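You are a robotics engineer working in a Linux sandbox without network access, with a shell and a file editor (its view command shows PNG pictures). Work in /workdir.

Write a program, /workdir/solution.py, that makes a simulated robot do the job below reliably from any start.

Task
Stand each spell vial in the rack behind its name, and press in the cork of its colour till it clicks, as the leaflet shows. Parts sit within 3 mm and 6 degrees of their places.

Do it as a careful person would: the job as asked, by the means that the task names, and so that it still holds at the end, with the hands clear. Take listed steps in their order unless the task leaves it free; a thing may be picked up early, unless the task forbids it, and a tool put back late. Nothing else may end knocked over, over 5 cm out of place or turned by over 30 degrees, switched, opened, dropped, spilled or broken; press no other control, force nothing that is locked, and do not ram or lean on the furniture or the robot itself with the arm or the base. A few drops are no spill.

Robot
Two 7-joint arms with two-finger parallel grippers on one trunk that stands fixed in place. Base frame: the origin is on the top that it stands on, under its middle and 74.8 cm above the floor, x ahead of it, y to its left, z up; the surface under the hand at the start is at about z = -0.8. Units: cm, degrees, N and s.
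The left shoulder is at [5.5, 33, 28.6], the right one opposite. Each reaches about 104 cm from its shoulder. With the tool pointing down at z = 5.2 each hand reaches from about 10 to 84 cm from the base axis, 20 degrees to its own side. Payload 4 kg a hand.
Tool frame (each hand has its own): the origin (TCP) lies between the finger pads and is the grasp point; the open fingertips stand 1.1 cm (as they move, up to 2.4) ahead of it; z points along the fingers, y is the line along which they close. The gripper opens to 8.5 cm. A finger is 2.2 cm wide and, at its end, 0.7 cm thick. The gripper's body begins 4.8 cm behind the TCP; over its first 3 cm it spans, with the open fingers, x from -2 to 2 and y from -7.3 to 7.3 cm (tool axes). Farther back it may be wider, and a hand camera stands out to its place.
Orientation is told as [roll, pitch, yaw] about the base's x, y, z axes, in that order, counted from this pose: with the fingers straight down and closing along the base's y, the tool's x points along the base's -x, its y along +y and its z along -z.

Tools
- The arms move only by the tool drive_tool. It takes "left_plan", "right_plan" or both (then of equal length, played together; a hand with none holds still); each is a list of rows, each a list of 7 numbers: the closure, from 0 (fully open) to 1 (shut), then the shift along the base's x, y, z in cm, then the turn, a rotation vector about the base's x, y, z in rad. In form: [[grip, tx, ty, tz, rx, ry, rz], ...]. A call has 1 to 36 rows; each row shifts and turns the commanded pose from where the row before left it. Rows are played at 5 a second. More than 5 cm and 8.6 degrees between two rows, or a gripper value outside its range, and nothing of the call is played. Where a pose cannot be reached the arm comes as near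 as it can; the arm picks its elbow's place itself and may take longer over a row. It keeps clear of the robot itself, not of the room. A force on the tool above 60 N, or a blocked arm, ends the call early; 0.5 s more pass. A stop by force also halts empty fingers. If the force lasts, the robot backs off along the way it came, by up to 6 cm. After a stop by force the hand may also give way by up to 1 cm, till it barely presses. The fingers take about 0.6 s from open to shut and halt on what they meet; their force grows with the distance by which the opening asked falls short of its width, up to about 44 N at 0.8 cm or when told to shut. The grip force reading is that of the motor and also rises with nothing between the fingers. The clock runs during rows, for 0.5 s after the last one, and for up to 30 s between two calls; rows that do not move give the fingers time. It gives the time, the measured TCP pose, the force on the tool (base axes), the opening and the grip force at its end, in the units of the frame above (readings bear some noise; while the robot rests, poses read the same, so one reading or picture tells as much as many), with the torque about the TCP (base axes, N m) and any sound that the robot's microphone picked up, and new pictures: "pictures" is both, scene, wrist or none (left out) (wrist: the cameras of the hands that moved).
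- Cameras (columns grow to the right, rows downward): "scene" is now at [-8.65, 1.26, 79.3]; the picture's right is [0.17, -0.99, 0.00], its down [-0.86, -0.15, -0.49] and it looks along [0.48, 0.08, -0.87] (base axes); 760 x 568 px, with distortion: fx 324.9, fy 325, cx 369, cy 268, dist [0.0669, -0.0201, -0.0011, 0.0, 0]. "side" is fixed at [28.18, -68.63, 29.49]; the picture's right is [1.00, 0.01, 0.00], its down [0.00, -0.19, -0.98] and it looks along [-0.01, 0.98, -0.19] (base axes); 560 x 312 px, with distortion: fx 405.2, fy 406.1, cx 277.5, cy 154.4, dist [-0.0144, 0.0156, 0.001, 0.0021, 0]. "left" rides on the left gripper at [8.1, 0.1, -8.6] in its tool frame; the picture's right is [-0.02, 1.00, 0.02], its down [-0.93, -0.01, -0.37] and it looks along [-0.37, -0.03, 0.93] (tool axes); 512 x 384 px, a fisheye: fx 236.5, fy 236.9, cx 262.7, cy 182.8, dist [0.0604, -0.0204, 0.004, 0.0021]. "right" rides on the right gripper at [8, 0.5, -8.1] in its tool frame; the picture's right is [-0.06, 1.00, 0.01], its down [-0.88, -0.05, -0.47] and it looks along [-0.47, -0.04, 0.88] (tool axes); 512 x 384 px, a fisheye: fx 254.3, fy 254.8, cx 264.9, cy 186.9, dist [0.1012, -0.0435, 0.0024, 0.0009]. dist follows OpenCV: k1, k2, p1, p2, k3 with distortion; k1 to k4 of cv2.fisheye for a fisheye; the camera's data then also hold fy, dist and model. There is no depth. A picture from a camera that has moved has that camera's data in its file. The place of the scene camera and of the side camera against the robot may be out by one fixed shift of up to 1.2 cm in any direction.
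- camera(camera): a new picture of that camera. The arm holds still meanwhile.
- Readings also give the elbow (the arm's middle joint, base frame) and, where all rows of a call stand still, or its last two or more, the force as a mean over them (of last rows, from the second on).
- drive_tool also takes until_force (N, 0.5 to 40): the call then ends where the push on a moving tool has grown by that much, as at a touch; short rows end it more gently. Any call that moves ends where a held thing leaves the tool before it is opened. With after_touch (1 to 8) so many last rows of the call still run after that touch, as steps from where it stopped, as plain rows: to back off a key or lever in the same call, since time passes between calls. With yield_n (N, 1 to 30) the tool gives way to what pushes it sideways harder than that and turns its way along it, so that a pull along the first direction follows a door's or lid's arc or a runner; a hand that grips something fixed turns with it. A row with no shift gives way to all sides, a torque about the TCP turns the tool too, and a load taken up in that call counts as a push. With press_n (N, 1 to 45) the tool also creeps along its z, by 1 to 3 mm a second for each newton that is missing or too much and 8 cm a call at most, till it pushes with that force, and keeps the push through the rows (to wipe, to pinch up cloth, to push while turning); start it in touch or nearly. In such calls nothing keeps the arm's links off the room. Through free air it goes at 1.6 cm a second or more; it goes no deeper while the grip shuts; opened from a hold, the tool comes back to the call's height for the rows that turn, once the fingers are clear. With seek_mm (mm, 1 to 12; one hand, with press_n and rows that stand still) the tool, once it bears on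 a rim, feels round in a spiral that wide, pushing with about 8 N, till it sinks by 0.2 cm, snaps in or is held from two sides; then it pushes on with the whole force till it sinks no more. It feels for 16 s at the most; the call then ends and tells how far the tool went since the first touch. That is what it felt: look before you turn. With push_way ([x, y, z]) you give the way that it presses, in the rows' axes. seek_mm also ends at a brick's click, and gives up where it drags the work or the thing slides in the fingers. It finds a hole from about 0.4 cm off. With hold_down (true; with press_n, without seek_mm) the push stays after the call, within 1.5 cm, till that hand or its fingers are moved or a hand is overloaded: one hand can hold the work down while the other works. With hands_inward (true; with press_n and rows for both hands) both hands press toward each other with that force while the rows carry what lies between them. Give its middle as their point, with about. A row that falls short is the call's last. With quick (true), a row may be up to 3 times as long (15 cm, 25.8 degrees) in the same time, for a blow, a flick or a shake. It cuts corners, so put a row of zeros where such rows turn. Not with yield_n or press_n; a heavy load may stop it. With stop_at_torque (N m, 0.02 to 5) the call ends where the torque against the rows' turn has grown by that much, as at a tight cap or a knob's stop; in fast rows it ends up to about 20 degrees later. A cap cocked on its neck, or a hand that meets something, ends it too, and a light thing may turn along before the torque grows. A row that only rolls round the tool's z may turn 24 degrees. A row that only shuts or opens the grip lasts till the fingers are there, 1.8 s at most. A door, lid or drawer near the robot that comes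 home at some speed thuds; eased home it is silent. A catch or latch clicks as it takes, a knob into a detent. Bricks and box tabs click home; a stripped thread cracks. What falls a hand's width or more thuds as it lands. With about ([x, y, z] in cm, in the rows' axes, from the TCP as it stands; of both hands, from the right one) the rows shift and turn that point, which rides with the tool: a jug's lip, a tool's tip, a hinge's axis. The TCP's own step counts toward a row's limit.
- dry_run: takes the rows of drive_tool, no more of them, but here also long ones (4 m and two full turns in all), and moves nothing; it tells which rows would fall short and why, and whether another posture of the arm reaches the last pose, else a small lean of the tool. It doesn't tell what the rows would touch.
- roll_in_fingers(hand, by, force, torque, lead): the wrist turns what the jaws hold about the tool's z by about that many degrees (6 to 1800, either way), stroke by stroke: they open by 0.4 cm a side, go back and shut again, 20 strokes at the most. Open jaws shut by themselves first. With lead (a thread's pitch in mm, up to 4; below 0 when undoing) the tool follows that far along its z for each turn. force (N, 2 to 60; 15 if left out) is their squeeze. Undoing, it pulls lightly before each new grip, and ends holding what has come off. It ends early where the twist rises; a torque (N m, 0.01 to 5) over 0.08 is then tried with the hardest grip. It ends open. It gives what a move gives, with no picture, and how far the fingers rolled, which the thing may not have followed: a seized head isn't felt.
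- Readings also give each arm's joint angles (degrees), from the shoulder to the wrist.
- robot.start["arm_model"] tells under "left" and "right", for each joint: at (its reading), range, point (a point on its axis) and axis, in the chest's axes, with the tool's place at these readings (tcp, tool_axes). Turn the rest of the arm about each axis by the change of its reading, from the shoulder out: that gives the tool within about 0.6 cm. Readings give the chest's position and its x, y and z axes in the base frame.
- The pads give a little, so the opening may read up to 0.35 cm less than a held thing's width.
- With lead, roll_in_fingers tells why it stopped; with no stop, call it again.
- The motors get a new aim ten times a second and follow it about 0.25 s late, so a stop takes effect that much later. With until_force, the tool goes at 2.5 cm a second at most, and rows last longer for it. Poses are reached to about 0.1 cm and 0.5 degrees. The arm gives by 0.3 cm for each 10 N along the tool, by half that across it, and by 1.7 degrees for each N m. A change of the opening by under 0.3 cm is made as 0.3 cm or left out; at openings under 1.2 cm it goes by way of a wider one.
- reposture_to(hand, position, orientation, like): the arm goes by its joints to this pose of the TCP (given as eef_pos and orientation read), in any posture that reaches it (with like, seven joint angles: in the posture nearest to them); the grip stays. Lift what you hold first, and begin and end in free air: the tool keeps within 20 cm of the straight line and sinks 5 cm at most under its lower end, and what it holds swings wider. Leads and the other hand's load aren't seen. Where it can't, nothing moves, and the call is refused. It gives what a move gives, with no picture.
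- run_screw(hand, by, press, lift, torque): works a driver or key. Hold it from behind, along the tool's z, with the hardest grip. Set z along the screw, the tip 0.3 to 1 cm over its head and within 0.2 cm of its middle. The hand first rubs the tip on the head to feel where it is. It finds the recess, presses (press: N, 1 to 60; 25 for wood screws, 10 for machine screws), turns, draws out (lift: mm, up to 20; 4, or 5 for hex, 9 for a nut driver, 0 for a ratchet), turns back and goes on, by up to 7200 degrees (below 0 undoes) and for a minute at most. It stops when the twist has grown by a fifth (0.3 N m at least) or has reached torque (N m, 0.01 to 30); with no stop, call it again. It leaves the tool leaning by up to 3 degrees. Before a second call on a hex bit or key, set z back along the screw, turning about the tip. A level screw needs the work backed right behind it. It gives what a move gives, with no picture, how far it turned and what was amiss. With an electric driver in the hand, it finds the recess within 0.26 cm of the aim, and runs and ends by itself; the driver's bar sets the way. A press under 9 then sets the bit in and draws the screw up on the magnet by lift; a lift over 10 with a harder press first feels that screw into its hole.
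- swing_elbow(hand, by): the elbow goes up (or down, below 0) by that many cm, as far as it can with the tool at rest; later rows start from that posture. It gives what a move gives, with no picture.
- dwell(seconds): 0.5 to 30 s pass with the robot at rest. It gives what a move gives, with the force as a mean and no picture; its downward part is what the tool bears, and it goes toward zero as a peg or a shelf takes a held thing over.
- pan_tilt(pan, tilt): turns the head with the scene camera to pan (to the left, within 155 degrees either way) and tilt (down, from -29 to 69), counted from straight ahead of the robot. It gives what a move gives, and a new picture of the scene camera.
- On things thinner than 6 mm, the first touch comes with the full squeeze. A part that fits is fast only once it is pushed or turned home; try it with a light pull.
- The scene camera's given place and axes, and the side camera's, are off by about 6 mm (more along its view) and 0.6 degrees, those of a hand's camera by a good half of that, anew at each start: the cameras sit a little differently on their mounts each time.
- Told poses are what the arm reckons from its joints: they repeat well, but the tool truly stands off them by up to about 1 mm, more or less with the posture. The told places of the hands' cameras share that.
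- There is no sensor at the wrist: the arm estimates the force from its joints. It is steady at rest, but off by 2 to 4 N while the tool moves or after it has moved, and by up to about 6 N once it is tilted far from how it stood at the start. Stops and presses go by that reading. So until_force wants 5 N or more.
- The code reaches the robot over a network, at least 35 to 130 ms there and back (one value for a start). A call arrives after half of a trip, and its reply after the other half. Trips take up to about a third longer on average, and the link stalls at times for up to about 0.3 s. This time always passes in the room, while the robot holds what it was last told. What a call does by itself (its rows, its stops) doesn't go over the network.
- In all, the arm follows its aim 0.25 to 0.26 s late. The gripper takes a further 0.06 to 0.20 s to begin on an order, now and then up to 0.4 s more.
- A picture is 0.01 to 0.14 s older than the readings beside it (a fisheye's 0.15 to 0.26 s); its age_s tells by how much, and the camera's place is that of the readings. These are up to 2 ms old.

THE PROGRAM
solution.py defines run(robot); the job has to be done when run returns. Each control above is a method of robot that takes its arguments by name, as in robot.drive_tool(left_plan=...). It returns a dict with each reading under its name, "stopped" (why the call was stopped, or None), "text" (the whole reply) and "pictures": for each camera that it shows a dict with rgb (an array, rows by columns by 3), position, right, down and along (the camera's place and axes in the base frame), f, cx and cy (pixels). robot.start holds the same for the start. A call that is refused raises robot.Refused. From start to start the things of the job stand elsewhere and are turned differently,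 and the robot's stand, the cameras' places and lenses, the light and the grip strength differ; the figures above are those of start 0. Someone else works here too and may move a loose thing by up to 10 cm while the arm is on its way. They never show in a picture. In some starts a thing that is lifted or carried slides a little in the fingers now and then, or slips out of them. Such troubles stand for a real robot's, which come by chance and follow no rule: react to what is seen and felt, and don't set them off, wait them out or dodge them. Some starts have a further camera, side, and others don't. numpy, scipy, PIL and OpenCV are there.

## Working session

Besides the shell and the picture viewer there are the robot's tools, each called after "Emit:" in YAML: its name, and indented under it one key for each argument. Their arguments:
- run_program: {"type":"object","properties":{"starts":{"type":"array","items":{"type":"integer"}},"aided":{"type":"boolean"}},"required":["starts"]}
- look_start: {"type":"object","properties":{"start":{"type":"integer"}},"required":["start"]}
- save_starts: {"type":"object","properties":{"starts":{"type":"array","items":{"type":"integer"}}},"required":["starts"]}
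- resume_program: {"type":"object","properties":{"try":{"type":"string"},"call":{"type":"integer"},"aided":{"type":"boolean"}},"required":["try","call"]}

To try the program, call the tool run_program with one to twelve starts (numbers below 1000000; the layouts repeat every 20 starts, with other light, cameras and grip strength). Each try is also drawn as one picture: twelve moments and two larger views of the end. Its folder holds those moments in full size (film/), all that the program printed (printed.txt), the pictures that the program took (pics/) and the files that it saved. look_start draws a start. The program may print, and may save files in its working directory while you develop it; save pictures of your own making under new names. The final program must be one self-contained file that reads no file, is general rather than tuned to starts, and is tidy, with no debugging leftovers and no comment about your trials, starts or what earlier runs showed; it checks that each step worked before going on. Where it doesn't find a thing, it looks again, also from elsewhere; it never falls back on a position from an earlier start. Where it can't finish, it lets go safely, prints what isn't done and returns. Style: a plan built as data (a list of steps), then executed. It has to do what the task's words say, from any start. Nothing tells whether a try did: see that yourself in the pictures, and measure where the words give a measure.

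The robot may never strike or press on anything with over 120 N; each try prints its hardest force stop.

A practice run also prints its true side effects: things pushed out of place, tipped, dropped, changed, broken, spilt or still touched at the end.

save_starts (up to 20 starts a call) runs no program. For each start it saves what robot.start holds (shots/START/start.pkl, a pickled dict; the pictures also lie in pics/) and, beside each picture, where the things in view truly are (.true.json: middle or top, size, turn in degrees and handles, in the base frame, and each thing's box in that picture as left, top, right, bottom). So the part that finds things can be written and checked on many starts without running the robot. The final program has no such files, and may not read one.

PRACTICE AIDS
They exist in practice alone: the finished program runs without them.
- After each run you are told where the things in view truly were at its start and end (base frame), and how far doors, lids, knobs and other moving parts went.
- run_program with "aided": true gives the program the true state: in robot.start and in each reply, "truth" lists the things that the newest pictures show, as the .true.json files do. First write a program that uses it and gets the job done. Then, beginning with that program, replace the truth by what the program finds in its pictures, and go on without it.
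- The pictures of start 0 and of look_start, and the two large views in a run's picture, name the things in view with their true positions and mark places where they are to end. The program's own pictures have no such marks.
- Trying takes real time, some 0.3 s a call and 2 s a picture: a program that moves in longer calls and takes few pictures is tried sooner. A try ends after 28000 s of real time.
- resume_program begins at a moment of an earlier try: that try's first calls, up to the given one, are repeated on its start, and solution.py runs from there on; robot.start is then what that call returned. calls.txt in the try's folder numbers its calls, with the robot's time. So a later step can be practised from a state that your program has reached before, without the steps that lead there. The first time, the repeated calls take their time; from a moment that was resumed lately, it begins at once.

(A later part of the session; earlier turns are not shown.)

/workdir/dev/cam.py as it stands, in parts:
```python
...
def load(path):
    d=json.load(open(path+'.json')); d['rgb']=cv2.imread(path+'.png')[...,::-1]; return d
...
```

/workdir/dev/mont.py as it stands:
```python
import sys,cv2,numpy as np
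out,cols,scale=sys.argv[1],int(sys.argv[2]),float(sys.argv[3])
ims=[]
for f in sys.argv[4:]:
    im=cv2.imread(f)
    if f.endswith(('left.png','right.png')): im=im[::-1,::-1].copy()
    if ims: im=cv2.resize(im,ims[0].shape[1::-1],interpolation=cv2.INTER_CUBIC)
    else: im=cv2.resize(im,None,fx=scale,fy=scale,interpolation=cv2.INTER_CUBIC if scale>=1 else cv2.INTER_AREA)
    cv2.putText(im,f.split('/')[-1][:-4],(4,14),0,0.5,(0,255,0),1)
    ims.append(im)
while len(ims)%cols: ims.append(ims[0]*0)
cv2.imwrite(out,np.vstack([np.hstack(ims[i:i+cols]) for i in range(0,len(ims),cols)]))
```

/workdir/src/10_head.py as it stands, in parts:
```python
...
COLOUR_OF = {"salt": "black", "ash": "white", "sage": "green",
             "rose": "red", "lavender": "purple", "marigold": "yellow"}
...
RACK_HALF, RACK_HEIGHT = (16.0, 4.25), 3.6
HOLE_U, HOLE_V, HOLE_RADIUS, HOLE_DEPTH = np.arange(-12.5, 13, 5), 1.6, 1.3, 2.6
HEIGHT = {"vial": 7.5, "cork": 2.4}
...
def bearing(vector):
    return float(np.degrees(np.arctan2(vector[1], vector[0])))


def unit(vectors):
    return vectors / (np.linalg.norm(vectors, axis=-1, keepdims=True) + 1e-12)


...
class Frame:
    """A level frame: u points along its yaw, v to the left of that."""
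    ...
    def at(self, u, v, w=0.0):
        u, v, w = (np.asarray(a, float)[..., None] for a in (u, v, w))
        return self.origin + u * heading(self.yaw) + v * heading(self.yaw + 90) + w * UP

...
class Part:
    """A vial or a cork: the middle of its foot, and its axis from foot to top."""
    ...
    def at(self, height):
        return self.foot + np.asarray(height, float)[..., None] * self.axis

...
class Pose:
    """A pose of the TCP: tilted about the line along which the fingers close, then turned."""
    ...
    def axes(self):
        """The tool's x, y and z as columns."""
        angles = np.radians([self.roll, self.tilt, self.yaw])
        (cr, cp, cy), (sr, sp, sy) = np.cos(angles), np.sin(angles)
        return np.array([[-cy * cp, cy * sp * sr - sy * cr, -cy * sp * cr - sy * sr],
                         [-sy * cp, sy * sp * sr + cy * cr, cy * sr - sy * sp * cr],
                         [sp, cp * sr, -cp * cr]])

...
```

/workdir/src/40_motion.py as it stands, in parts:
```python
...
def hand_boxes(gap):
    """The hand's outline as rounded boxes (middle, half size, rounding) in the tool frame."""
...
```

```bash
cd /workdir && python3 - <<'E'
import re,glob
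for d in sorted(glob.glob('runs/008_start*')):
    last=None
    for l in open(d+'/printed.txt'):
        m=re.match(r"\s+inhand \('(\w+)', \('(\w+)', '(\w+)'\)\) ([\d.]+) \[(.*?)\] tilt (\S+) gap (\S+)",l)
        if m:
            v=[float(x) for x in m[5].split()]
            if m[1]=='gripped': last=v; lt=m[6]
            else:
                dd=[round(a-b,2) for a,b in zip(v,last)]
                if max(map(abs,dd))>.16 or float(m[6])>2: print(d,m[1],m[2],m[3],dd,m[6],m[7])
E
cat runs/008_start2/printed.txt | cut -c1-220 | head -70; grep -h "pressed -" runs/008*/printed.txt | cut -c1-100 | head -70
```

```text
runs/008_start11 over vial ash [0.08, -0.02, 1.55] 0 2.48
runs/008_start11 near vial ash [0.1, -0.06, 1.61] 0 2.48
runs/008_start5 over vial marigold [0.0, -0.03, 0.3] 0 2.5
runs/008_start5 near vial marigold [0.01, -0.04, 0.24] 0 2.5
runs/008_start9 near vial sage [0.18, 0.03, 0.03] 0 2.48
runs/008_start9 over vial lavender [0.17, -0.12, 0.03] 0 2.48
3.0 [-6.9, 20.8, -42.3, 95.5, 14.8, 69.4, 141.2] [33.9, 2.0, -2.1, 44.9, -0.2, 108.0, 141.3] Pose(pos=array([ 36.24, -10.8 ,  64.09]), yaw=-5.4, tilt=-19.1, roll=16.5)
5.9 [-6.8, 14.4, -36.0, 92.7, 8.7, 75.6, 149.5] [28.7, 2.2, -5.7, 44.7, 0.7, 108.0, 149.2] Pose(pos=array([37.22, 12.06, 64.05]), yaw=-0.7, tilt=-21.5, roll=-13.2)
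[53.6, 15.2, -2.6, 84.8, 0.6, 80.1, 129.4]
  q [49.2, 5.9, -1.0, 111.4, 0.0, 62.3, 117.7]
  q [49.6, 23.3, 1.3, 96.6, -22.5, 69.6, 119.2]
  q [62.2, 23.7, 13.5, 111.9, -7.8, 45.2, 64.0]
  q [74.9, 10.9, 26.3, 113.1, -5.6, 57.3, -8.2]
  q [76.6, 30.2, 6.2, 108.8, 22.6, 43.0, 74.8]
[50.1, 15.0, -3.1, 85.0, 1.0, 79.9, 128.8]
  q [42.8, 3.1, -1.2, 115.0, 0.0, 62.2, 128.2]
  q [43.9, 19.9, -1.3, 101.9, -20.6, 69.5, 126.0]
  q [55.7, 20.8, 10.1, 116.6, -5.4, 43.2, 69.8]
  q [62.5, 6.8, 17.4, 117.3, -2.4, 56.1, -1.6]
  q [71.5, 25.9, 2.0, 117.1, 28.4, 38.2, 74.4]
('vial', 'salt') right 1.75 Pose(pos=array([ 9.1628468 , 19.980509  ,  5.51592583]), yaw=58.0, tilt=-15, roll=0.0)
   inhand ('gripped', ('vial', 'salt')) 70.2 [ 0.41 -0.06  2.46] tilt 1 gap 2.49 z [-0.8, 6.8] q [86.3, 41.0, -7.5, 102.4, 29.5, 27.3, 121.6]
   inhand ('over', ('vial', 'salt')) 74.7 [ 0.46 -0.02  2.45] tilt 0 gap 2.49 z [5.5, 13.0] q [73.1, 38.8, 6.0, 90.3, 14.2, 46.5, 100.0]
   inhand ('near', ('vial', 'salt')) 76.3 [0.4  0.03 2.42] tilt 0 gap 2.49 z [3.5, 11.0] q [73.0, 40.4, 6.1, 91.6, 14.7, 43.8, 99.2]
    79.6 drive_tool ('insert', ('vial', 'salt')) ["stopped in row 13 (right hand): the force on the tool changed by as much as was asked; the commanded pose now lies on the row's line, as far along as the tool got"]
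   left -0.08
  -> {'name': 'salt vial', 'centre': [32.0, 14.3, 4.0], 'size': [2.5, 2.5, 7.5], 'yaw': -159.0, 'tilt': 0, 'foot_top_z': [0.3, 7.8]} [32.04 14.44  0.3 ]
('vial', 'ash') right 0.67 Pose(pos=array([ 41.2 , -21.9 ,   5.55]), yaw=-62.0, tilt=0, roll=0.0)
   inhand ('gripped', ('vial', 'ash')) 92.4 [ 0.05 -0.03  2.53] tilt 0 gap 2.49 z [-0.7, 6.8] q [26.1, 32.1, 11.9, 120.4, -12.9, 28.8, 113.3]
   inhand ('over', ('vial', 'ash')) 97.8 [-0.01  0.04  2.52] tilt 0 gap 2.49 z [5.3, 12.8] q [65.8, 36.9, 11.7, 92.4, -9.2, 51.5, 67.7]
   inhand ('near', ('vial', 'ash')) 99.4 [-0.01 -0.01  2.53] tilt 0 gap 2.49 z [3.4, 11.0] q [65.4, 38.4, 11.1, 93.6, -9.4, 48.7, 67.9]
    102.8 drive_tool ('insert', ('vial', 'ash')) ["stopped in row 13 (right hand): the force on the tool changed by as much as was asked; the commanded pose now lies on the row's line, as far along as the tool got"]
   left -0.01
  -> {'name': 'ash vial', 'centre': [31.8, 9.4, 4.0], 'size': [2.5, 2.5, 7.5], 'yaw': -67.0, 'tilt': 0, 'foot_top_z': [0.3, 7.8]} [31.86  9.44  0.3 ]
('vial', 'sage') right 0.56 Pose(pos=array([29.8 , 30.6 ,  5.55]), yaw=-2.0, tilt=0, roll=0.0)
   inhand ('gripped', ('vial', 'sage')) 115.1 [ 0.03 -0.05  2.55] tilt 0 gap 2.49 z [-0.7, 6.8] q [68.1, 64.9, -4.0, 43.7, 3.9, 71.3, 107.0]
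   inhand ('over', ('vial', 'sage')) 120.3 [ 0.05 -0.03  2.52] tilt 1 gap 2.49 z [5.4, 13.0] q [61.4, 32.5, 8.9, 100.6, -6.5, 47.7, 68.7]
   inhand ('near', ('vial', 'sage')) 121.9 [0.02 0.   2.56] tilt 1 gap 2.49 z [3.5, 11.0] q [61.0, 34.4, 8.4, 101.8, -6.8, 44.6, 68.9]
    125.2 drive_tool ('insert', ('vial', 'sage')) ["stopped in row 13 (right hand): the force on the tool changed by as much as was asked; the commanded pose now lies on the row's line, as far along as the tool got"]
   left -0.02
  -> {'name': 'sage vial', 'centre': [31.7, 4.4, 4.0], 'size': [2.5, 2.5, 7.5], 'yaw': 165.0, 'tilt': 0, 'foot_top_z': [0.3, 7.8]} [31.69  4.44  0.3 ]
('vial', 'rose') left 1.47 Pose(pos=array([ 18.5 , -25.9 ,   5.55]), yaw=-107.0, tilt=0, roll=0.0)
   inhand ('gripped', ('vial', 'rose')) 152.1 [-0.01  0.04  2.54] tilt 0 gap 2.49 z [-0.8, 6.8] q [95.4, 57.4, 37.4, 70.2, -34.9, 63.6, -128.9]
   inhand ('over', ('vial', 'rose')) 160.0 [-0.17  0.06  2.45] tilt 1 gap 2.49 z [5.4, 13.0] q [43.8, 30.1, -12.3, 106.6, 8.7, 44.6, 61.2]
   inhand ('near', ('vial', 'rose')) 161.6 [-0.13  0.08  2.5 ] tilt 0 gap 2.49 z [3.5, 11.0] q [44.0, 32.2, -12.1, 107.8, 9.3, 41.1, 60.7]
    164.9 drive_tool ('insert', ('vial', 'rose')) ["stopped in row 13 (left hand): the force on the tool changed by as much as was asked; the commanded pose now lies on the row's line, as far along as the tool got"]
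   left -0.04
  -> {'name': 'rose vial', 'centre': [31.5, -0.6, 4.0], 'size': [2.5, 2.5, 7.5], 'yaw': 108.0, 'tilt': 0, 'foot_top_z': [0.3, 7.8]} [31.51 -0.55  0.3 ]
('vial', 'lavender') right 0.33 Pose(pos=array([20.1 , 24.7 ,  5.55]), yaw=28.0, tilt=0, roll=0.0)
   inhand ('gripped', ('vial', 'lavender')) 186.5 [0.03 0.03 2.51] tilt 0 gap 2.49 z [-0.7, 6.8] q [73.2, 52.6, -5.9, 72.0, 5.9, 55.3, 127.8]
   inhand ('over', ('vial', 'lavender')) 192.5 [0.02 0.05 2.53] tilt 0 gap 2.49 z [5.3, 12.8] q [59.3, 24.9, 15.8, 116.5, -9.6, 40.2, 80.7]
   inhand ('near', ('vial', 'lavender')) 194.1 [0.04 0.01 2.53] tilt 0 gap 2.49 z [3.5, 11.1] q [58.0, 26.8, 14.5, 117.7, -10.9, 36.8, 81.9]
    197.4 drive_tool ('insert', ('vial', 'lavender')) ["stopped in row 13 (right hand): the force on the tool changed by as much as was asked; the commanded pose now lies on the row's line, as far along as the tool got"]
   left -0.04
  -> {'name': 'lavender vial', 'centre': [31.3, -5.6, 4.0], 'size': [2.5, 2.5, 7.5], 'yaw': 10.0, 'tilt': 0, 'foot_top_z': [0.3, 7.8]} [31.34 -5.55  0.3 ]
('vial', 'marigold') right 0.17 Pose(pos=array([ 41.6 , -16.2 ,   5.55]), yaw=-17.0, tilt=0, roll=0.0)
   inhand ('gripped', ('vial', 'marigold')) 209.7 [0.04 0.04 2.54] tilt 0 gap 2.49 z [-0.7, 6.8] q [29.3, 33.7, 5.7, 115.8, -5.7, 30.7, 143.8]
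   inhand ('over', ('vial', 'marigold')) 213.6 [ 0.   -0.04  2.49] tilt 0 gap 2.49 z [5.3, 12.8] q [55.8, 21.1, 17.9, 123.4, -10.4, 36.8, 87.4]
   inhand ('near', ('vial', 'marigold')) 215.2 [0.03 0.03 2.58] tilt 0 gap 2.49 z [3.5, 11.0] q [54.4, 23.7, 16.6, 124.3, -11.8, 33.4, 88.8]
    216.8 drive_tool ('insert', ('vial', 'marigold')) ["stopped in row 5 (right hand): the force on the tool changed by as much as was asked; the commanded pose now lies on the row's line, as far along as the tool got"]
   left 2.48
    225.7 drive_tool ('insert', ('vial', 'marigold')) ['the right tool went since the first touch: [-0.17, -0.02, 0.02]', 'stopped in row 3 (right hand): it sank and bears again, or is held from two sides; the commanded 
  -> {'name': 'marigold vial', 'centre': [31.1, -10.6, 4.0], 'size': [2.5, 2.5, 7.5], 'yaw': -121.0, 'tilt': 0, 'foot_top_z': [0.3, 7.8]} [ 31.16 -10.55   0.3 ]
('cork', 'salt') right 1.0 Pose(pos=array([14.52332672, -2.61129082,  2.60740728]), yaw=-2.0, tilt=15, roll=0.0)
   inhand ('gripped', ('cork', 'salt')) 238.1 [-0.2  -0.03  2.15] tilt 0 gap 2.55 z [-0.7, 1.7] q [53.2, 37.0, -10.7, 125.8, -16.7, 25.1, 131.7]
   inhand ('over', ('cork', 'salt')) 243.0 [-0.27 -0.05  2.26] tilt 0 gap 2.55 z [10.1, 12.5] q [51.6, 46.2, -4.1, 71.1, -10.1, 71.3, 127.5]
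   inhand ('near', ('cork', 'salt')) 244.6 [-0.26 -0.04  2.21] tilt 0 gap 2.55 z [8.4, 10.8] q [51.5, 47.3, -4.4, 72.3, -9.9, 69.0, 127.8]
    246.9 drive_tool ('insert', ('cork', 'salt')) ["stopped in row 8 (right hand): the force on the tool changed by as much as was asked; the commanded pose now lies on the row's line, as far along as the tool got"]
   left 0.1
    255.0 drive_tool ('press', ('cork', 'salt')) ["stopped in row 8 (right hand): the force on the tool changed by as much as was asked; the commanded pose now lies on the row's line, as far along as the tool got"]
   top 0.17
    257.9 drive_tool ('press', ('cork', 'salt')) ['heard: snap']
   pressed 0.0 [-2.8, -3.9, 21.3] [-0.01 -0.05 -1.4 ] SNAP
  -> {'name': 'black cork', 'centre': [32.0, 14.4, 7.9], 'size': [2.6, 2.6, 2.4], 'yaw': 14.0, 'tilt': 0, 'foot_top_z': [6.7, 9.1]} [32.   14.4   6.65]
('cork', 'ash') right 0.0 Pose(pos=array([15.6 , 16.4 ,  2.65]), yaw=-2.0, tilt=0, roll=0.0)
   inhand ('gripped', ('cork', 'ash')) 271.1 [-0.07  0.03  2.09] tilt 0 gap 2.55 z [-0.8, 1.7] q [78.2, 46.1, -1.1, 94.3, 1.3, 39.6, 98.3]
   pressed -0.12 [-1.1, -4.0, 23.8] [ 0.02 -0.05 -2.1 ] SNAP
   pressed -0.1 [-0.8, -2.4, 20.7] [-0.02 -0.09 -1.75] SNAP
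   pressed -0.1 [0.2, -2.9, 19.0] [ 0.02 -0.06 -1.4 ] SNAP
   pressed -0.1 [-3.3, 2.0, 29.0] [-0.1   0.01 -1.4 ] SNAP
   pressed -0.1 [-3.5, 3.1, 36.1] [-0.15  0.09 -1.75] SNAP
   pressed -0.0 [-1.0, -4.5, 28.6] [-0.03 -0.25 -2.1 ] SNAP
   pressed -0.01 [-1.7, -4.8, 26.7] [-0.09 -0.15 -1.75] SNAP
   pressed -0.0 [-0.4, -1.8, 20.8] [-0.01 -0.08 -1.4 ] SNAP
   pressed -0.01 [-1.4, -0.1, 17.6] [-0.03  0.02 -1.05] SNAP
   pressed -0.01 [-1.5, -2.3, 19.1] [-0.06 -0.   -1.05] SNAP
   pressed -0.0 [-0.6, 2.7, 24.4] [-0.07  0.03 -1.4 ] SNAP
   pressed -0.03 [-3.7, -4.5, 34.0] [-0.11 -0.28 -2.1 ] SNAP
   pressed -0.06 [-2.3, -0.1, 21.5] [-0.02 -0.05 -1.05] SNAP
   pressed -0.06 [-2.3, -3.5, 22.3] [-0.06 -0.08 -1.75] SNAP
   pressed -0.03 [-0.6, -2.9, 21.4] [ 0.01 -0.11 -1.4 ] SNAP
   pressed -0.06 [-1.9, -3.5, 33.6] [ 0.01 -0.18 -2.1 ] SNAP
   pressed -0.05 [-1.7, 0.8, 20.0] [-0.02  0.   -1.05] SNAP
   pressed -0.03 [-0.8, 2.0, 15.3] [-0.03  0.07 -1.05] SNAP
   pressed -0.06 [-2.5, 1.3, 23.3] [-0.05  0.04 -1.05] SNAP
   pressed -0.06 [-2.7, -3.1, 25.6] [-0.07 -0.08 -2.1 ] SNAP
   pressed -0.05 [-1.3, -0.3, 21.0] [-0.08  0.02 -1.75] SNAP
   pressed -0.02 [-2.3, -2.9, 23.3] [-0.08 -0.06 -1.75] SNAP
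   pressed -0.09 [-3.2, 1.3, 32.8] [-0.11  0.07 -1.75] SNAP
   pressed -0.08 [-2.6, 2.2, 29.5] [-0.03  0.2  -1.75] SNAP
```

View /workdir/runs/008_start2/film.png

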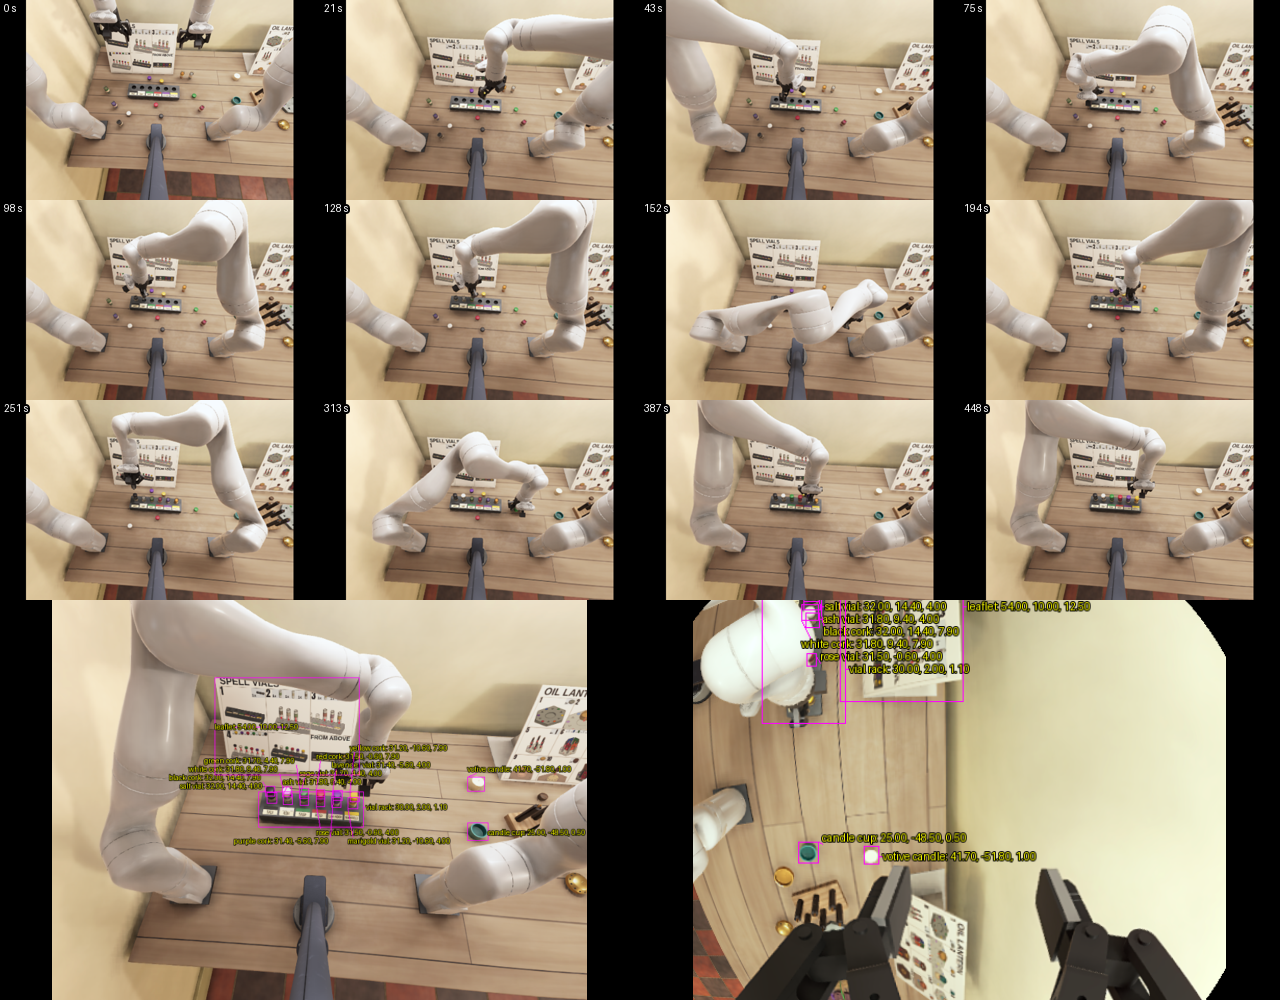

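```bash
cd /workdir && cat > dev/data.py <<'E'
import pickle,glob,json,cv2,numpy as np,os
def entries(run):
    """list of dict(tag,cam,path,pic(meta),truth,readings)"""
    log=pickle.load(open(run+'/log.pkl','rb'))
    files=[f for f in sorted(glob.glob(run+'/pics/*.png')) if not os.path.basename(f).startswith('000')]
    out=[];i=0
    for r in log:
        for c,p in r['pictures'].items():
            if i>=len(files): break
            assert files[i].endswith(c+'.png'),(files[i],c)
            out.append(dict(tag=r['tag'],cam=c,path=files[i],pic=p,truth={t['name']:t for t in r.get('truth',[])},readings=r['readings'],time=r.get('time'))); i+=1
    return out
def picture(e): return dict(e['pic'],rgb=cv2.imread(e['path'])[...,::-1].copy())
E
cd dev && python3 - <<'E'
from data import *
for run in sorted(glob.glob('../runs/00[678]_*')):
    try:
        E=entries(run); print(run,len(E),len(glob.glob(run+'/pics/*.png')))
    except Exception as e: print(run,repr(e))
E=entries('../runs/008_start11')
for e in E[:32]+E[-14:]: print(e['tag'],e['path'][-13:])
print(E[5]['pic'])
E
```

```text
../runs/006_start0 FileNotFoundError(2, 'No such file or directory')
../runs/006_start5 FileNotFoundError(2, 'No such file or directory')
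../runs/007_start0 FileNotFoundError(2, 'No such file or directory')
../runs/008_start1 22 26
../runs/008_start11 94 98
../runs/008_start12 89 93
../runs/008_start2 94 98
../runs/008_start3 15 19
../runs/008_start4 15 19
../runs/008_start5 46 50
../runs/008_start6 46 50
../runs/008_start7 94 98
../runs/008_start9 89 93
scene 004_scene.png
survey 006_right.png
survey 008_right.png
survey 009_right.png
survey 011_right.png
survey 012_right.png
survey /019_left.png
survey /020_left.png
survey /022_left.png
survey /023_left.png
survey /025_left.png
('hover', ('vial', 'salt')) /030_left.png
('around', ('vial', 'salt')) /031_left.png
('gripped', ('vial', 'salt')) /033_left.png
('over', ('vial', 'salt')) /037_left.png
('near', ('vial', 'salt')) /038_left.png
('done', ('vial', 'salt')) /042_left.png
('hover', ('vial', 'ash')) /045_left.png
('around', ('vial', 'ash')) /046_left.png
('gripped', ('vial', 'ash')) /048_left.png
('over', ('vial', 'ash')) /050_left.png
('near', ('vial', 'ash')) /052_left.png
('done', ('vial', 'ash')) /055_left.png
('hover', ('vial', 'sage')) /060_left.png
('around', ('vial', 'sage')) /061_left.png
('gripped', ('vial', 'sage')) /062_left.png
('over', ('vial', 'sage')) /065_left.png
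('near', ('vial', 'sage')) /066_left.png
('done', ('vial', 'sage')) /070_left.png
('hover', ('vial', 'rose')) /074_left.png
('around', ('vial', 'rose')) /075_left.png
('gripped', ('vial', 'rose')) /076_left.png
('hover', ('cork', 'lavender')) /212_left.png
('around', ('cork', 'lavender')) /214_left.png
('gripped', ('cork', 'lavender')) /215_left.png
('over', ('cork', 'lavender')) /218_left.png
('near', ('cork', 'lavender')) /219_left.png
('done', ('cork', 'lavender')) /222_left.png
('pressed', ('cork', 'lavender')) /231_left.png
('hover', ('cork', 'marigold')) /233_left.png
('around', ('cork', 'marigold')) /234_left.png
('gripped', ('cork', 'marigold')) /235_left.png
('over', ('cork', 'marigold')) /237_left.png
('near', ('cork', 'marigold')) /239_left.png
('done', ('cork', 'marigold')) /242_left.png
('pressed', ('cork', 'marigold')) /251_left.png
{'position': array([22.76, 21.55, 17.63]), 'right': array([0.3388, 0.9408, 0.0011]), 'down': array([ 0.6349, -0.2295,  0.7378]), 'along': array([ 0.6944, -0.2492, -0.675 ]), 'f': 271.4, 'cx': 265.9, 'cy': 184.6, 'fy': 271.9, 'dist': array([ 0.0326, -0.0433,  0.0026,  0.0022]), 'model': 'fisheye', 'age_s': 0.212}
```

```bash
cd /workdir && p=runs/008_start11/pics; python3 dev/mont.py pics/m.png 3 1.2 $p/045_left.png $p/046_left.png $p/048_left.png $p/050_left.png $p/052_left.png $p/055_left.png; python3 dev/mont.py pics/m2.png 3 1.2 $p/212_left.png $p/214_left.png $p/215_left.png $p/219_left.png $p/222_left.png $p/231_left.png
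```

```text
(no output)
```

View /workdir/pics/m.png

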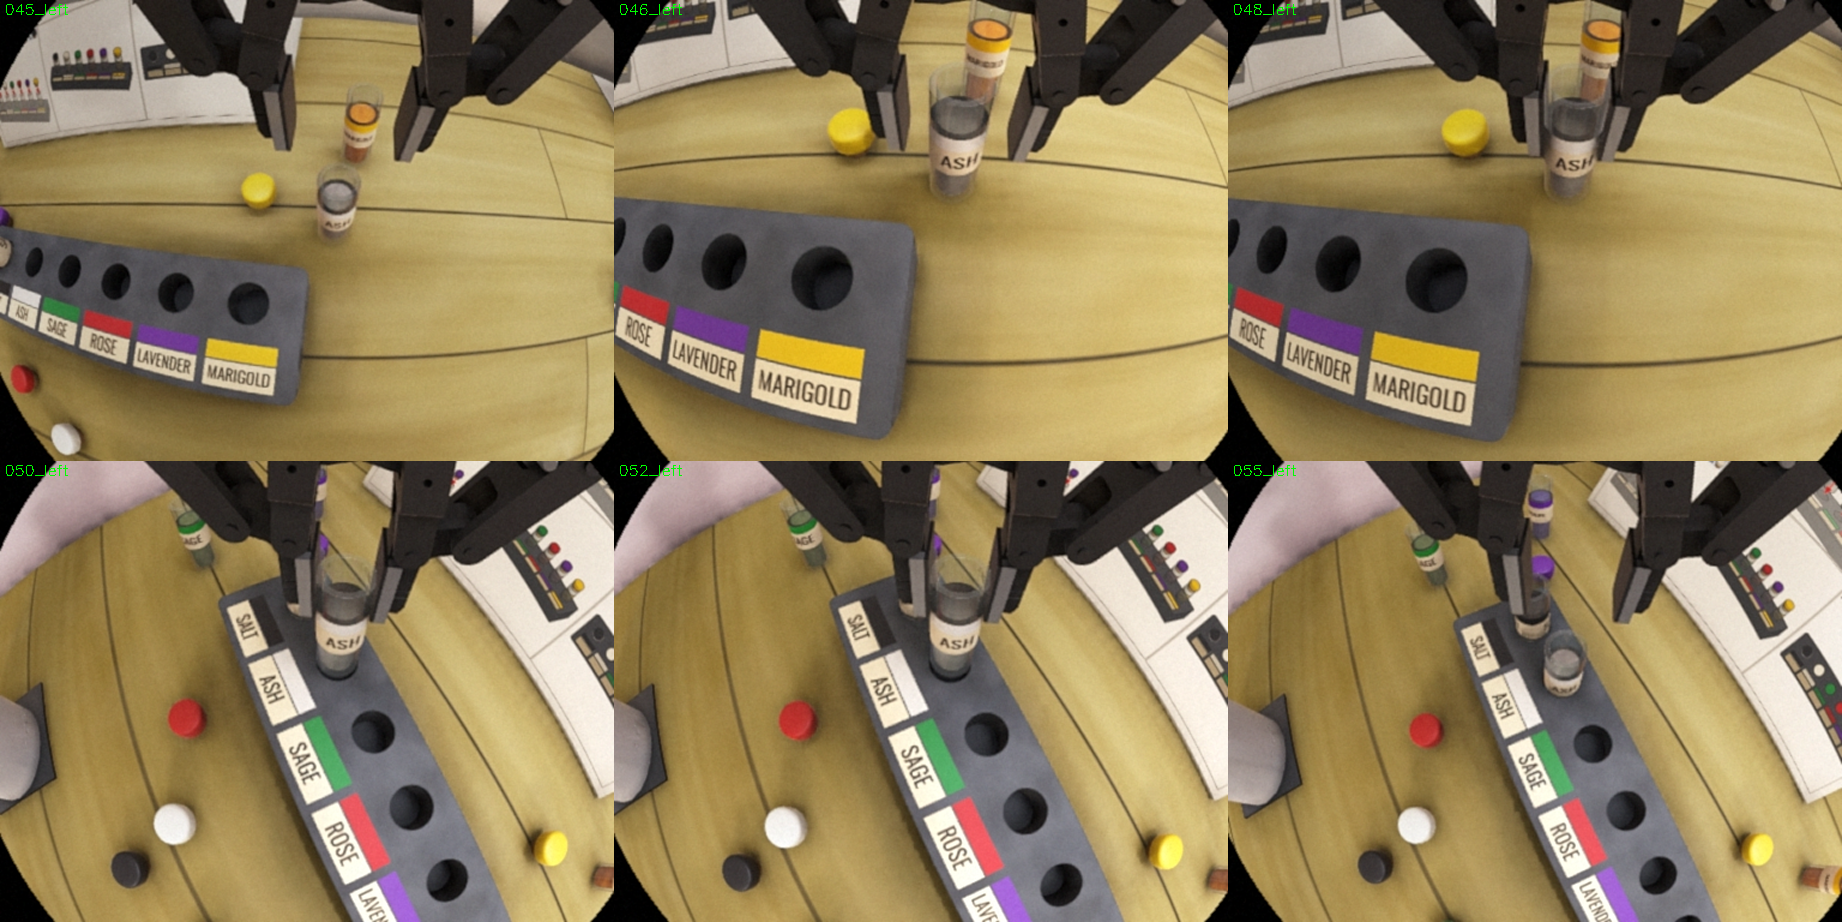

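View /workdir/pics/m2.png

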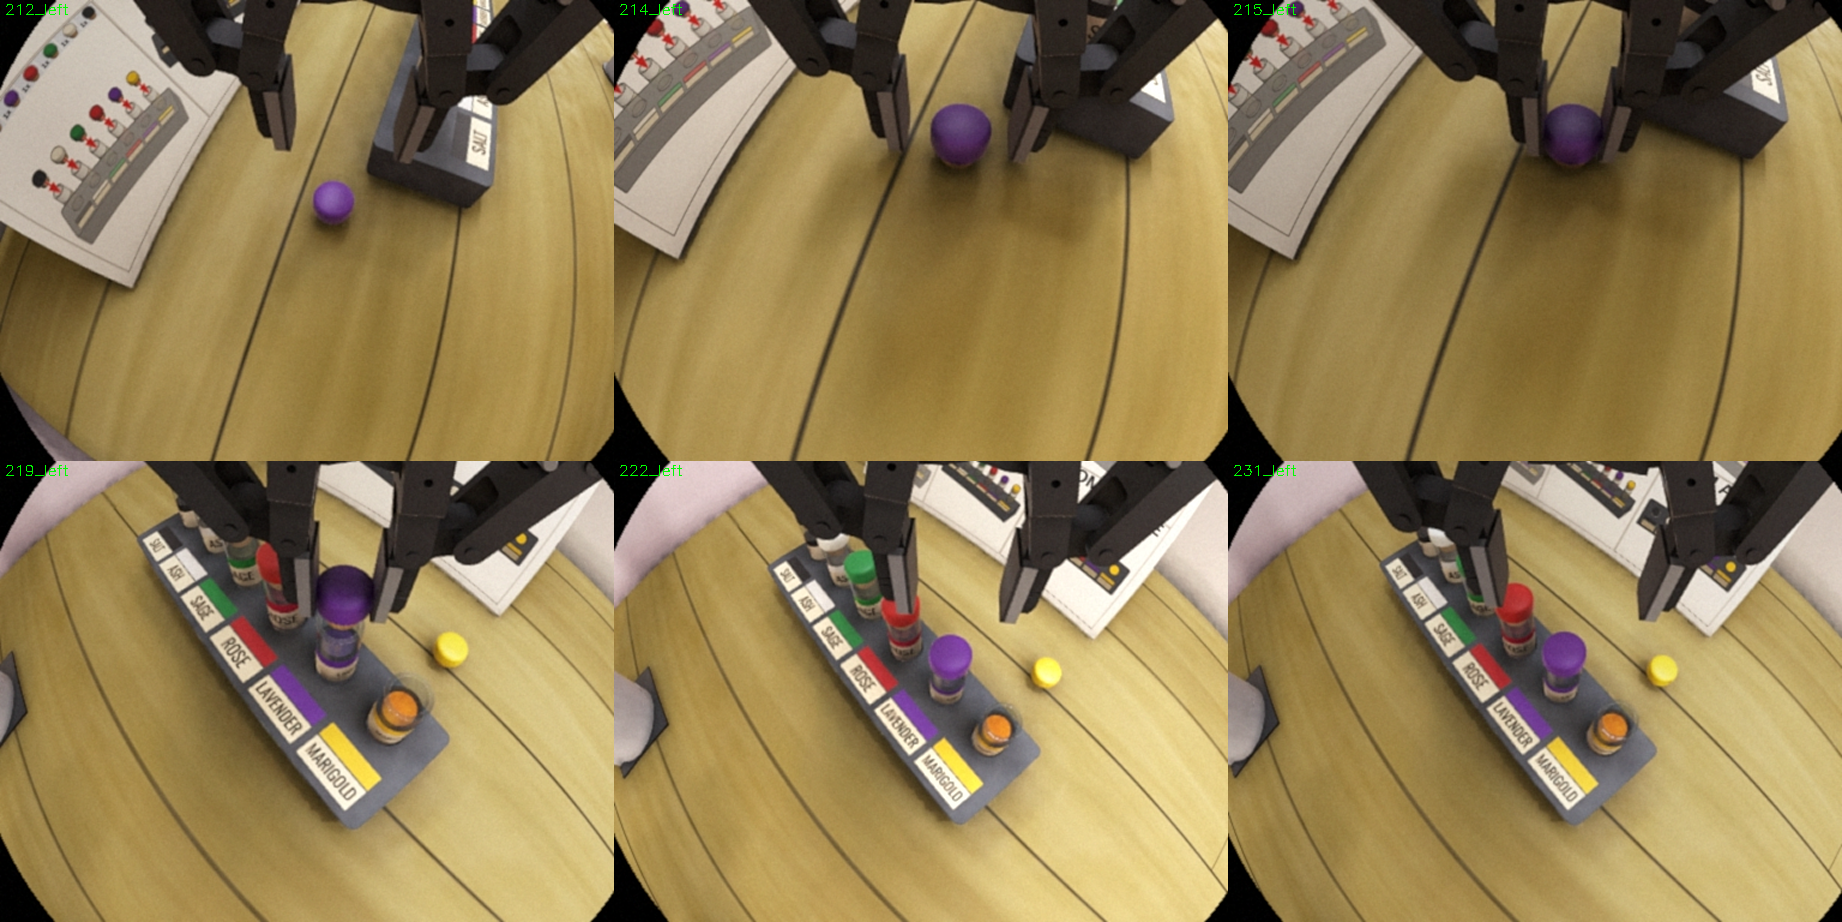

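```bash
cd /workdir && cat > src/20_camera.py <<'E'
# ---------------------------------------------------------------- pictures


class View:
    """A picture with its camera. A mount (shift, turn) corrects the camera's told place."""

    def __init__(self, picture, mount):
        self.rgb = cv2.GaussianBlur(np.asarray(picture["rgb"], np.float32), (0, 0), 0.6)
        self.told_place = np.array(picture["position"], float)
        self.told_turn = Rotation.from_matrix(
            np.transpose([picture["right"], picture["down"], picture["along"]]))
        self.focal = np.array([picture["f"], picture["fy"]])
        self.centre = np.array([picture["cx"], picture["cy"]])
        self.dist, self.fisheye = np.array(picture["dist"]), picture["model"] == "fisheye"
        self.clear = np.ones(self.rgb.shape[:2], np.float32)    # 0 where nothing of the room shows
        if self.fisheye:
            lit = cv2.convexHull(cv2.findNonZero(np.uint8(cv2.blur(self.rgb, (5, 5)).max(2) > 40)))
            self.clear = cv2.erode(cv2.fillConvexPoly(0 * self.clear, lit, 1), np.ones((9, 9)))
        self.set_mount(mount)

    def set_mount(self, mount):
        self.place = self.told_place + self.told_turn.apply(mount[:3])
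        self.axes = (self.told_turn * Rotation.from_rotvec(mount[3:], degrees=True)).as_matrix()

    def project(self, points):
        x, y, z = np.moveaxis((points - self.place) @ self.axes, -1, 0)
        k = self.dist
        if self.fisheye:
            radius = np.hypot(x, y) + 1e-9
            angle = np.minimum(np.arctan2(radius, z), 1.45)
            gain = angle * np.polyval([*k[::-1], 1], angle ** 2) / radius
            return np.stack([x * gain, y * gain], -1) * self.focal + self.centre
        z = np.maximum(z, 0.6 * np.hypot(x, y))
        x, y = x / z, y / z
        square = x * x + y * y
        gain = np.polyval([k[4], k[1], k[0], 1], square) + 2 * (k[2] * y + k[3] * x)
        bent = np.stack([x * gain + k[3] * square, y * gain + k[2] * square], -1)
        return bent * self.focal + self.centre

    def hide(self, corners):
        """Mark what lies behind a convex body as not shown."""
        cv2.fillConvexPoly(self.clear, cv2.convexHull(np.int32(self.project(corners))), 0)

    def shows(self, points):
        return read(self.clear, self.project(points)) > 0.99

    def colours(self, points):
        return read(self.rgb, self.project(points))

    def across(self, points, tangents):
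        """Where edges lie in the picture, and the unit normals to their left."""
        pixels = self.project(points)
        along = unit(self.project(points + 0.01 * tangents) - pixels)
        return pixels, along[..., ::-1] * [1, -1]

    def scale(self, points):
        """Pixels for each cm."""
        return self.focal[0] / np.linalg.norm(points - self.place, axis=-1)


def read(image, pixels):
    """An image's values at any array of pixel places; zero outside it."""
    flat = pixels.reshape(-1, 2).astype(np.float32)
    sheet = np.pad(flat, ((0, 1024 - len(flat) % 1024), (0, 0))).reshape(-1, 1024, 2)
    values = cv2.remap(image, sheet, None, cv2.INTER_LINEAR).reshape(-1, *image.shape[2:])
    return values[:len(flat)].reshape(pixels.shape[:-1] + image.shape[2:])


def find_edges(view, points, tangents, reach):
    """Look within a reach (cm) of model edges for steps from dark (right) to bright (left).

    Gives which were found, and for these the pixel places and normals.
    """
    pixels, normals = view.across(points, tangents)
    span = np.maximum(reach * view.scale(points), 2.0)
    offsets = np.linspace(-1, 1, 41)[:, None] * (span[:, None] * normals)[:, None]
    places, grey = pixels[:, None] + offsets, view.rgb.mean(2)
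    bright, dark = (read(grey, places + side * normals[:, None]) for side in (1, -1))
    steps = bright - dark
    best, rows = steps.argmax(1), np.arange(len(points))
    strong = steps[rows, best] > 6 + 0.1 * dark[rows, best]
    found = strong & (best > 0) & (best < 40) & (read(view.clear, places).min(1) > 0.99)
    close = np.linalg.norm(offsets - offsets[rows, best, None], axis=2) < 1.5
    weights = np.maximum(steps - 0.7 * steps[rows, best, None], 0) * close + 1e-9
    peaks = (places * weights[..., None]).sum(1) / weights.sum(1)[:, None]
    return found, peaks[found], normals[found]


# ---------------------------------------------------------------- the rack

LABEL_HALF, NAME_V, PATCH_V = 2.2, (-3.7, -2.1), (-2.0, -0.9)


def rack_edges():
    """The edges on the rack's top as rows of u, v and the way along them, the brighter side left."""
    edges = []
    for u in HOLE_U:
        edges += [(u + HOLE_RADIUS * np.cos(a), HOLE_V + HOLE_RADIUS * np.sin(a), np.sin(a), -np.cos(a))
                  for a in np.radians(np.arange(0, 360, 20))]
        for along in u + np.linspace(-1.7, 1.7, 5):
            edges += [(along, NAME_V[0], 1, 0), (along, PATCH_V[1], -1, 0)]
        edges += [(u + side * LABEL_HALF, v, 0, side) for side in (1, -1) for v in (-3.4, -3.05, -2.7, -2.35)]
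    return np.array(edges)


RACK_EDGES = rack_edges()


def rack_sketch(u, v):
    """How bright the rack and the table round it are, seen from above."""
    off = np.abs(u[..., None] - HOLE_U).min(-1)
    sketch = np.where((np.abs(u) < RACK_HALF[0]) & (np.abs(v) < RACK_HALF[1]), 0.3, 0.55)
    sketch[np.hypot(off, v - HOLE_V) < HOLE_RADIUS] = 0.1
    sketch[(off < LABEL_HALF) & (NAME_V[0] < v) & (v < PATCH_V[1])] = 0.5
    sketch[(off < LABEL_HALF) & (NAME_V[0] < v) & (v < NAME_V[1])] = 0.85
    return cv2.GaussianBlur(np.float32(sketch), (0, 0), 0.7)


def spot_rack(view, near, reach, turns, cell=0.25):
    """The best match (score, frame) of the rack's sketch within a reach of a frame."""
    def grid(half_u, half_v):
        return np.meshgrid(*(cell * np.arange(-round(h / cell), round(h / cell) + 1)
                             for h in (half_u, half_v)))

    sketch, area, best = rack_sketch(*grid(17, 5)), grid(17 + reach, 5 + reach), (-1.0, near)
    grey = view.rgb.mean(2)
    grey = (grey - np.median(grey)) * view.clear
    for turn in turns:
        frame = Frame(near.origin, near.yaw + turn)
        match = cv2.matchTemplate(read(grey, view.project(frame.at(*area))), sketch, cv2.TM_CCOEFF_NORMED)
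        _, score, _, corner = cv2.minMaxLoc(np.where(match < 0.99, match, 0))
        if score > best[0]:
            best = score, Frame(frame.at(*(cell * np.array(corner) - reach)), frame.yaw)
    return best


def fit_rack(views, rack, reaches, mount=None):
    """Fit the rack's edges; given a mount, also its height and the mount of the views' camera.

    Gives the rack's frame, the mount and the count of edges that agree in each view.
    """
    def unpack(values):
        if mount is None:
            return Frame(rack.origin + [*values[:2], 0], rack.yaw + values[2])
        for view in views:
            view.set_mount(values[5:])
        return Frame(rack.origin + [*values[:2], values[4]], rack.yaw + values[2])

    def misses(values):
        points = unpack(values).at(*RACK_EDGES.T[:2])
        return [((view.project(points[found]) - pixels) * normals).sum(1) - values[3]
                for view, (found, pixels, normals) in zip(views, seen)]

    values = np.zeros(4) if mount is None else np.r_[np.zeros(5), mount]
    for reach in reaches:
        frame = unpack(values)
        edges = frame.at(*RACK_EDGES.T[:2]), frame.at(*RACK_EDGES.T[2:]) - frame.origin
        seen = [find_edges(view, *edges, reach) for view in views]
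        values = least_squares(lambda v: np.concatenate(misses(v) + [0.3 * v]), values,
                               loss="cauchy", f_scale=2.5 * reach, max_nfev=30).x
    return unpack(values), values[5:], [int((np.abs(miss) < 0.8).sum()) for miss in misses(values)]


E
cat > dev/lib.py <<'E'
import glob,re
for f in sorted(glob.glob('/workdir/src/[1-4]*.py')): exec(compile(open(f).read(),f,'exec'))
from data import *
import itertools,time
def save(p,im): cv2.imwrite('/workdir/pics/'+p,np.clip(im,0,255).astype(np.uint8)[...,::-1])
def pose_of(e):
    r=e['readings'];h=e['cam']; roll,tilt,yaw=r[h+'_orientation']; return Pose(np.array(r[h+'_eef_pos'],float),yaw,tilt,roll)
CORN=np.array(list(itertools.product((-1,1),repeat=3)))
def view_of(e,mount=np.zeros(6)):
    v=View(picture(e),mount)
    if e['cam'] in('left','right'):
        p=pose_of(e); m,h,_=hand_boxes(e['readings'][e['cam']+'_finger_gap'])
        for k in (0,1,2,3,5,6,7,8): v.hide(p.pos+(m[k]+CORN*h[k])@p.axes.T)
    return v
def true_rack(e):
    t=e['truth']['vial rack']; return Frame(np.r_[t['centre'][:2],t['foot_top_z'][1]],t['yaw'])
E
cat > dev/c1.py <<'E'
from lib import *
import sys
cal={}
for run in sorted(glob.glob('../runs/008_*')):
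    E=entries(run); T=true_rack(E[0]); t0=time.time()
    sv=view_of(E[0]); s,r=spot_rack(sv,Frame(np.array([35,0,3.1]),-90),35,range(-90,90,3))
    print(run,round(s,2),(r.origin-T.origin).round(1),r.yaw-T.yaw,round(time.time()-t0,1))
    for h in('right','left'):
        t0=time.time()
        V=[view_of(e) for e in E if e['tag']=='survey' and e['cam']==h]
        s,r1=spot_rack(V[0],r,4,range(-6,7,1))
        r2,m,n=fit_rack(V,r1,(.9,.7,.5,.3,.2,.15),np.zeros(6))
        print('  ',h,round(s,2),(r2.origin-T.origin).round(2),round(r2.yaw-T.yaw,2),m.round(2),n,round(time.time()-t0,1))
        cal[run,h]=(r2.origin,r2.yaw,m)
pickle.dump(cal,open('cal.pkl','wb'))
E
cd dev && python3 c1.py
```

```text
Traceback (most recent call last):
  File "/workdir/dev/c1.py", line 5, in <module>
    E=entries(run); T=true_rack(E[0]); t0=time.time()
                      ~~~~~~~~~^^^^^^
  File "/workdir/dev/lib.py", line 16, in true_rack
    t=e['truth']['vial rack']; return Frame(np.r_[t['centre'][:2],t['foot_top_z'][1]],t['yaw'])
      ~~~~~~~~~~^^^^^^^^^^^^^
KeyError: 'vial rack'
```

```bash
cd /workdir/dev && python3 - <<'E'
from data import *
E=entries('../runs/008_start1')
for e in E[:4]: print(e['tag'],list(e['truth'])[:20])
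E
sed -i 's/T=true_rack(E\[0\])/T=true_rack(E[1])/' c1.py && python3 c1.py
```

```text
scene ['salt vial', 'ash vial', 'sage vial', 'rose vial', 'lavender vial', 'marigold vial', 'black cork', 'white cork', 'green cork', 'red cork', 'purple cork', 'yellow cork']
survey ['salt vial', 'ash vial', 'sage vial', 'rose vial', 'lavender vial', 'marigold vial', 'black cork', 'white cork', 'green cork', 'red cork', 'purple cork', 'yellow cork', 'vial rack', 'leaflet']
survey ['salt vial', 'ash vial', 'sage vial', 'rose vial', 'lavender vial', 'marigold vial', 'black cork', 'white cork', 'green cork', 'red cork', 'purple cork', 'yellow cork', 'vial rack', 'leaflet']
survey ['salt vial', 'ash vial', 'sage vial', 'rose vial', 'lavender vial', 'marigold vial', 'black cork', 'white cork', 'green cork', 'red cork', 'purple cork', 'yellow cork', 'vial rack', 'leaflet']
../runs/008_start1 0.69 [-0.5  0.4  0.4] 0.0 0.8
   right 0.67 [-0.   -0.02 -0.05] -0.17 [ 0.15 -0.04  0.18 -0.33 -0.09 -0.1 ] [196, 177, 168, 181, 197] 0.4
   left 0.66 [-0.07  0.    0.  ] -0.17 [ 0.22 -0.05 -0.17 -0.35  0.   -0.17] [200, 168, 173, 197, 197] 0.4
../runs/008_start11 0.68 [ 0.5  0.2 -0.2] 2.0 0.7
   right 0.66 [0.02 0.01 0.01] -0.15 [ 0.12 -0.06 -0.23 -0.33  0.12 -0.04] [200, 165, 152, 159, 197] 0.4
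   left 0.66 [0.01 0.08 0.04] -0.19 [ 0.05 -0.04 -0.95 -0.21 -0.01 -0.04] [198, 176, 182, 196, 197] 0.4
../runs/008_start12 0.61 [0.4 0.4 0.3] 2.0 0.6
   right 0.63 [-0.06  0.   -0.02] 0.38 [ 0.27 -0.18  0.18 -0.25 -0.09  0.43] [197, 161, 165, 195, 196] 0.4
   left 0.61 [-0.03  0.04 -0.03] 0.26 [-0.28 -0.09  0.18  0.04 -0.05  0.14] [198, 163, 181, 196, 196] 0.4
../runs/008_start2 0.61 [-1.8  0.8  0.2] 2.0 0.6
   right 0.59 [-0.05 -0.02 -0.03] -0.05 [-0.11 -0.08 -0.21 -0.12 -0.05  0.06] [194, 160, 177, 192, 179] 0.4
   left 0.58 [-0.02 -0.09 -0.01] 0.11 [-0.11 -0.07 -0.49 -0.25  0.09 -0.19] [195, 181, 168, 187, 196] 0.4
../runs/008_start3 0.63 [0.5 1.  0. ] 1.0 0.6
   right 0.61 [-0.03  0.06 -0.03] 0.59 [-0.09 -0.18  0.83 -0.2   0.37 -0.19] [196, 167, 159, 173, 196] 0.4
   left 0.61 [-0.08  0.05  0.1 ] 0.35 [0.39 0.3  0.7  0.15 0.3  0.15] [199, 176, 147, 173, 197] 0.4
../runs/008_start4 0.67 [ 0.1 -0.5  0.2] -1.0 0.6
   right 0.66 [ 0.05  0.12 -0.08] -0.43 [ 0.47 -0.3  -0.44 -0.48  0.11  0.13] [200, 181, 162, 188, 197] 0.4
   left 0.68 [-0.01  0.07  0.01] -0.49 [-0.08 -0.03  0.3  -0.15  0.24  0.09] [201, 168, 162, 189, 198] 0.4
../runs/008_start5 0.66 [0.2 0.1 0. ] 1.0 0.6
   right 0.65 [ 0.07  0.06 -0.02] -0.25 [ 0.24 -0.06  0.53  0.01 -0.11 -0.16] [197, 166, 177, 196, 196] 0.4
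   left 0.66 [ 0.01  0.01 -0.03] -0.24 [ 0.23 -0.15 -0.49 -0.6   0.29  0.38] [200, 171, 155, 172, 197] 0.4
../runs/008_start6 0.68 [-0.4  0.  -0.1] 1.0 0.6
   right 0.66 [ 0.09  0.09 -0.18] -0.24 [ 0.27  0.09  0.37 -0.09  0.36 -0.22] [197, 166, 168, 197, 198] 0.4
   left 0.69 [ 0.03 -0.01 -0.06] -0.27 [ 0.09  0.22 -0.33  0.15  0.18 -0.08] [198, 180, 187, 191, 196] 0.4
../runs/008_start7 0.69 [ 0.4 -0.4 -0.4] 1.0 0.6
   right 0.68 [-0.08 -0.08 -0.02] -0.39 [-0.1   0.02 -0.31 -0.19  0.41 -0.13] [198, 173, 192, 197, 196] 0.4
   left 0.67 [-0.03 -0.03 -0.13] -0.6 [ 0.25 -0.27  0.19  0.08 -0.02 -0.1 ] [202, 169, 125, 176, 196] 0.4
../runs/008_start9 0.66 [0.7 0.2 0.5] 1.0 0.6
   right 0.59 [-0.01 -0.05  0.14] 0.44 [-0.09  0.34 -0.46  0.2   0.52  0.24] [197, 175, 183, 196, 195] 0.4
   left 0.62 [0.01 0.05 0.01] 0.18 [ 0.15  0.01  0.45 -0.28 -0.15 -0.  ] [201, 164, 155, 164, 196] 0.4
```

```bash
cd /workdir/dev && cat >> lib.py <<'E'
CAL=pickle.load(open('/workdir/dev/cal.pkl','rb')) if os.path.exists('/workdir/dev/cal.pkl') else {}
def tname(key): return (key[1] if key[0]=='vial' else COLOUR_OF[key[1]])+' '+key[0]
def true_part(e,key):
    t=e['truth'][tname(key)]; return Part(key[0],np.r_[t['centre'][:2],(sum(t['foot_top_z'])+t['centre'][2])/3-HEIGHT[key[0]]/2])
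E
cat > c2.py <<'E'
from lib import *
rows=[]
for run in ['../runs/008_start%d'%i for i in(2,7,9,12)]:
    row=[]
    for e in entries(run):
        if e['tag'][0]=='around' and e['tag'][1][0]=='vial':
            o,y,m=CAL[run,e['cam']]; v=view_of(e,m); p=true_part(e,e['tag'][1]); p.foot[2]=o[2]-3.6
            c=v.project(p.at(4.5)); im=picture(e)['rgb']
            crop=cv2.warpAffine(im,np.array([[-2,0,80+2*c[0]],[0,-2,150+2*c[1]]]),(160,300),flags=cv2.INTER_CUBIC)
            b=bearing(v.place-p.foot); a,h=np.meshgrid(np.radians(b+np.linspace(-80,80,100)),7-np.arange(300)/40)
            un=v.colours(p.at(h)+1.25*np.stack([np.cos(a),np.sin(a),0*a],-1)); un[::40,:8]=(255,0,255)
            row+=[crop,un]
    rows.append(np.hstack(row[:12]))
save('m.png',np.vstack(rows))
E
python3 c2.py
```

```text
(no output)
```

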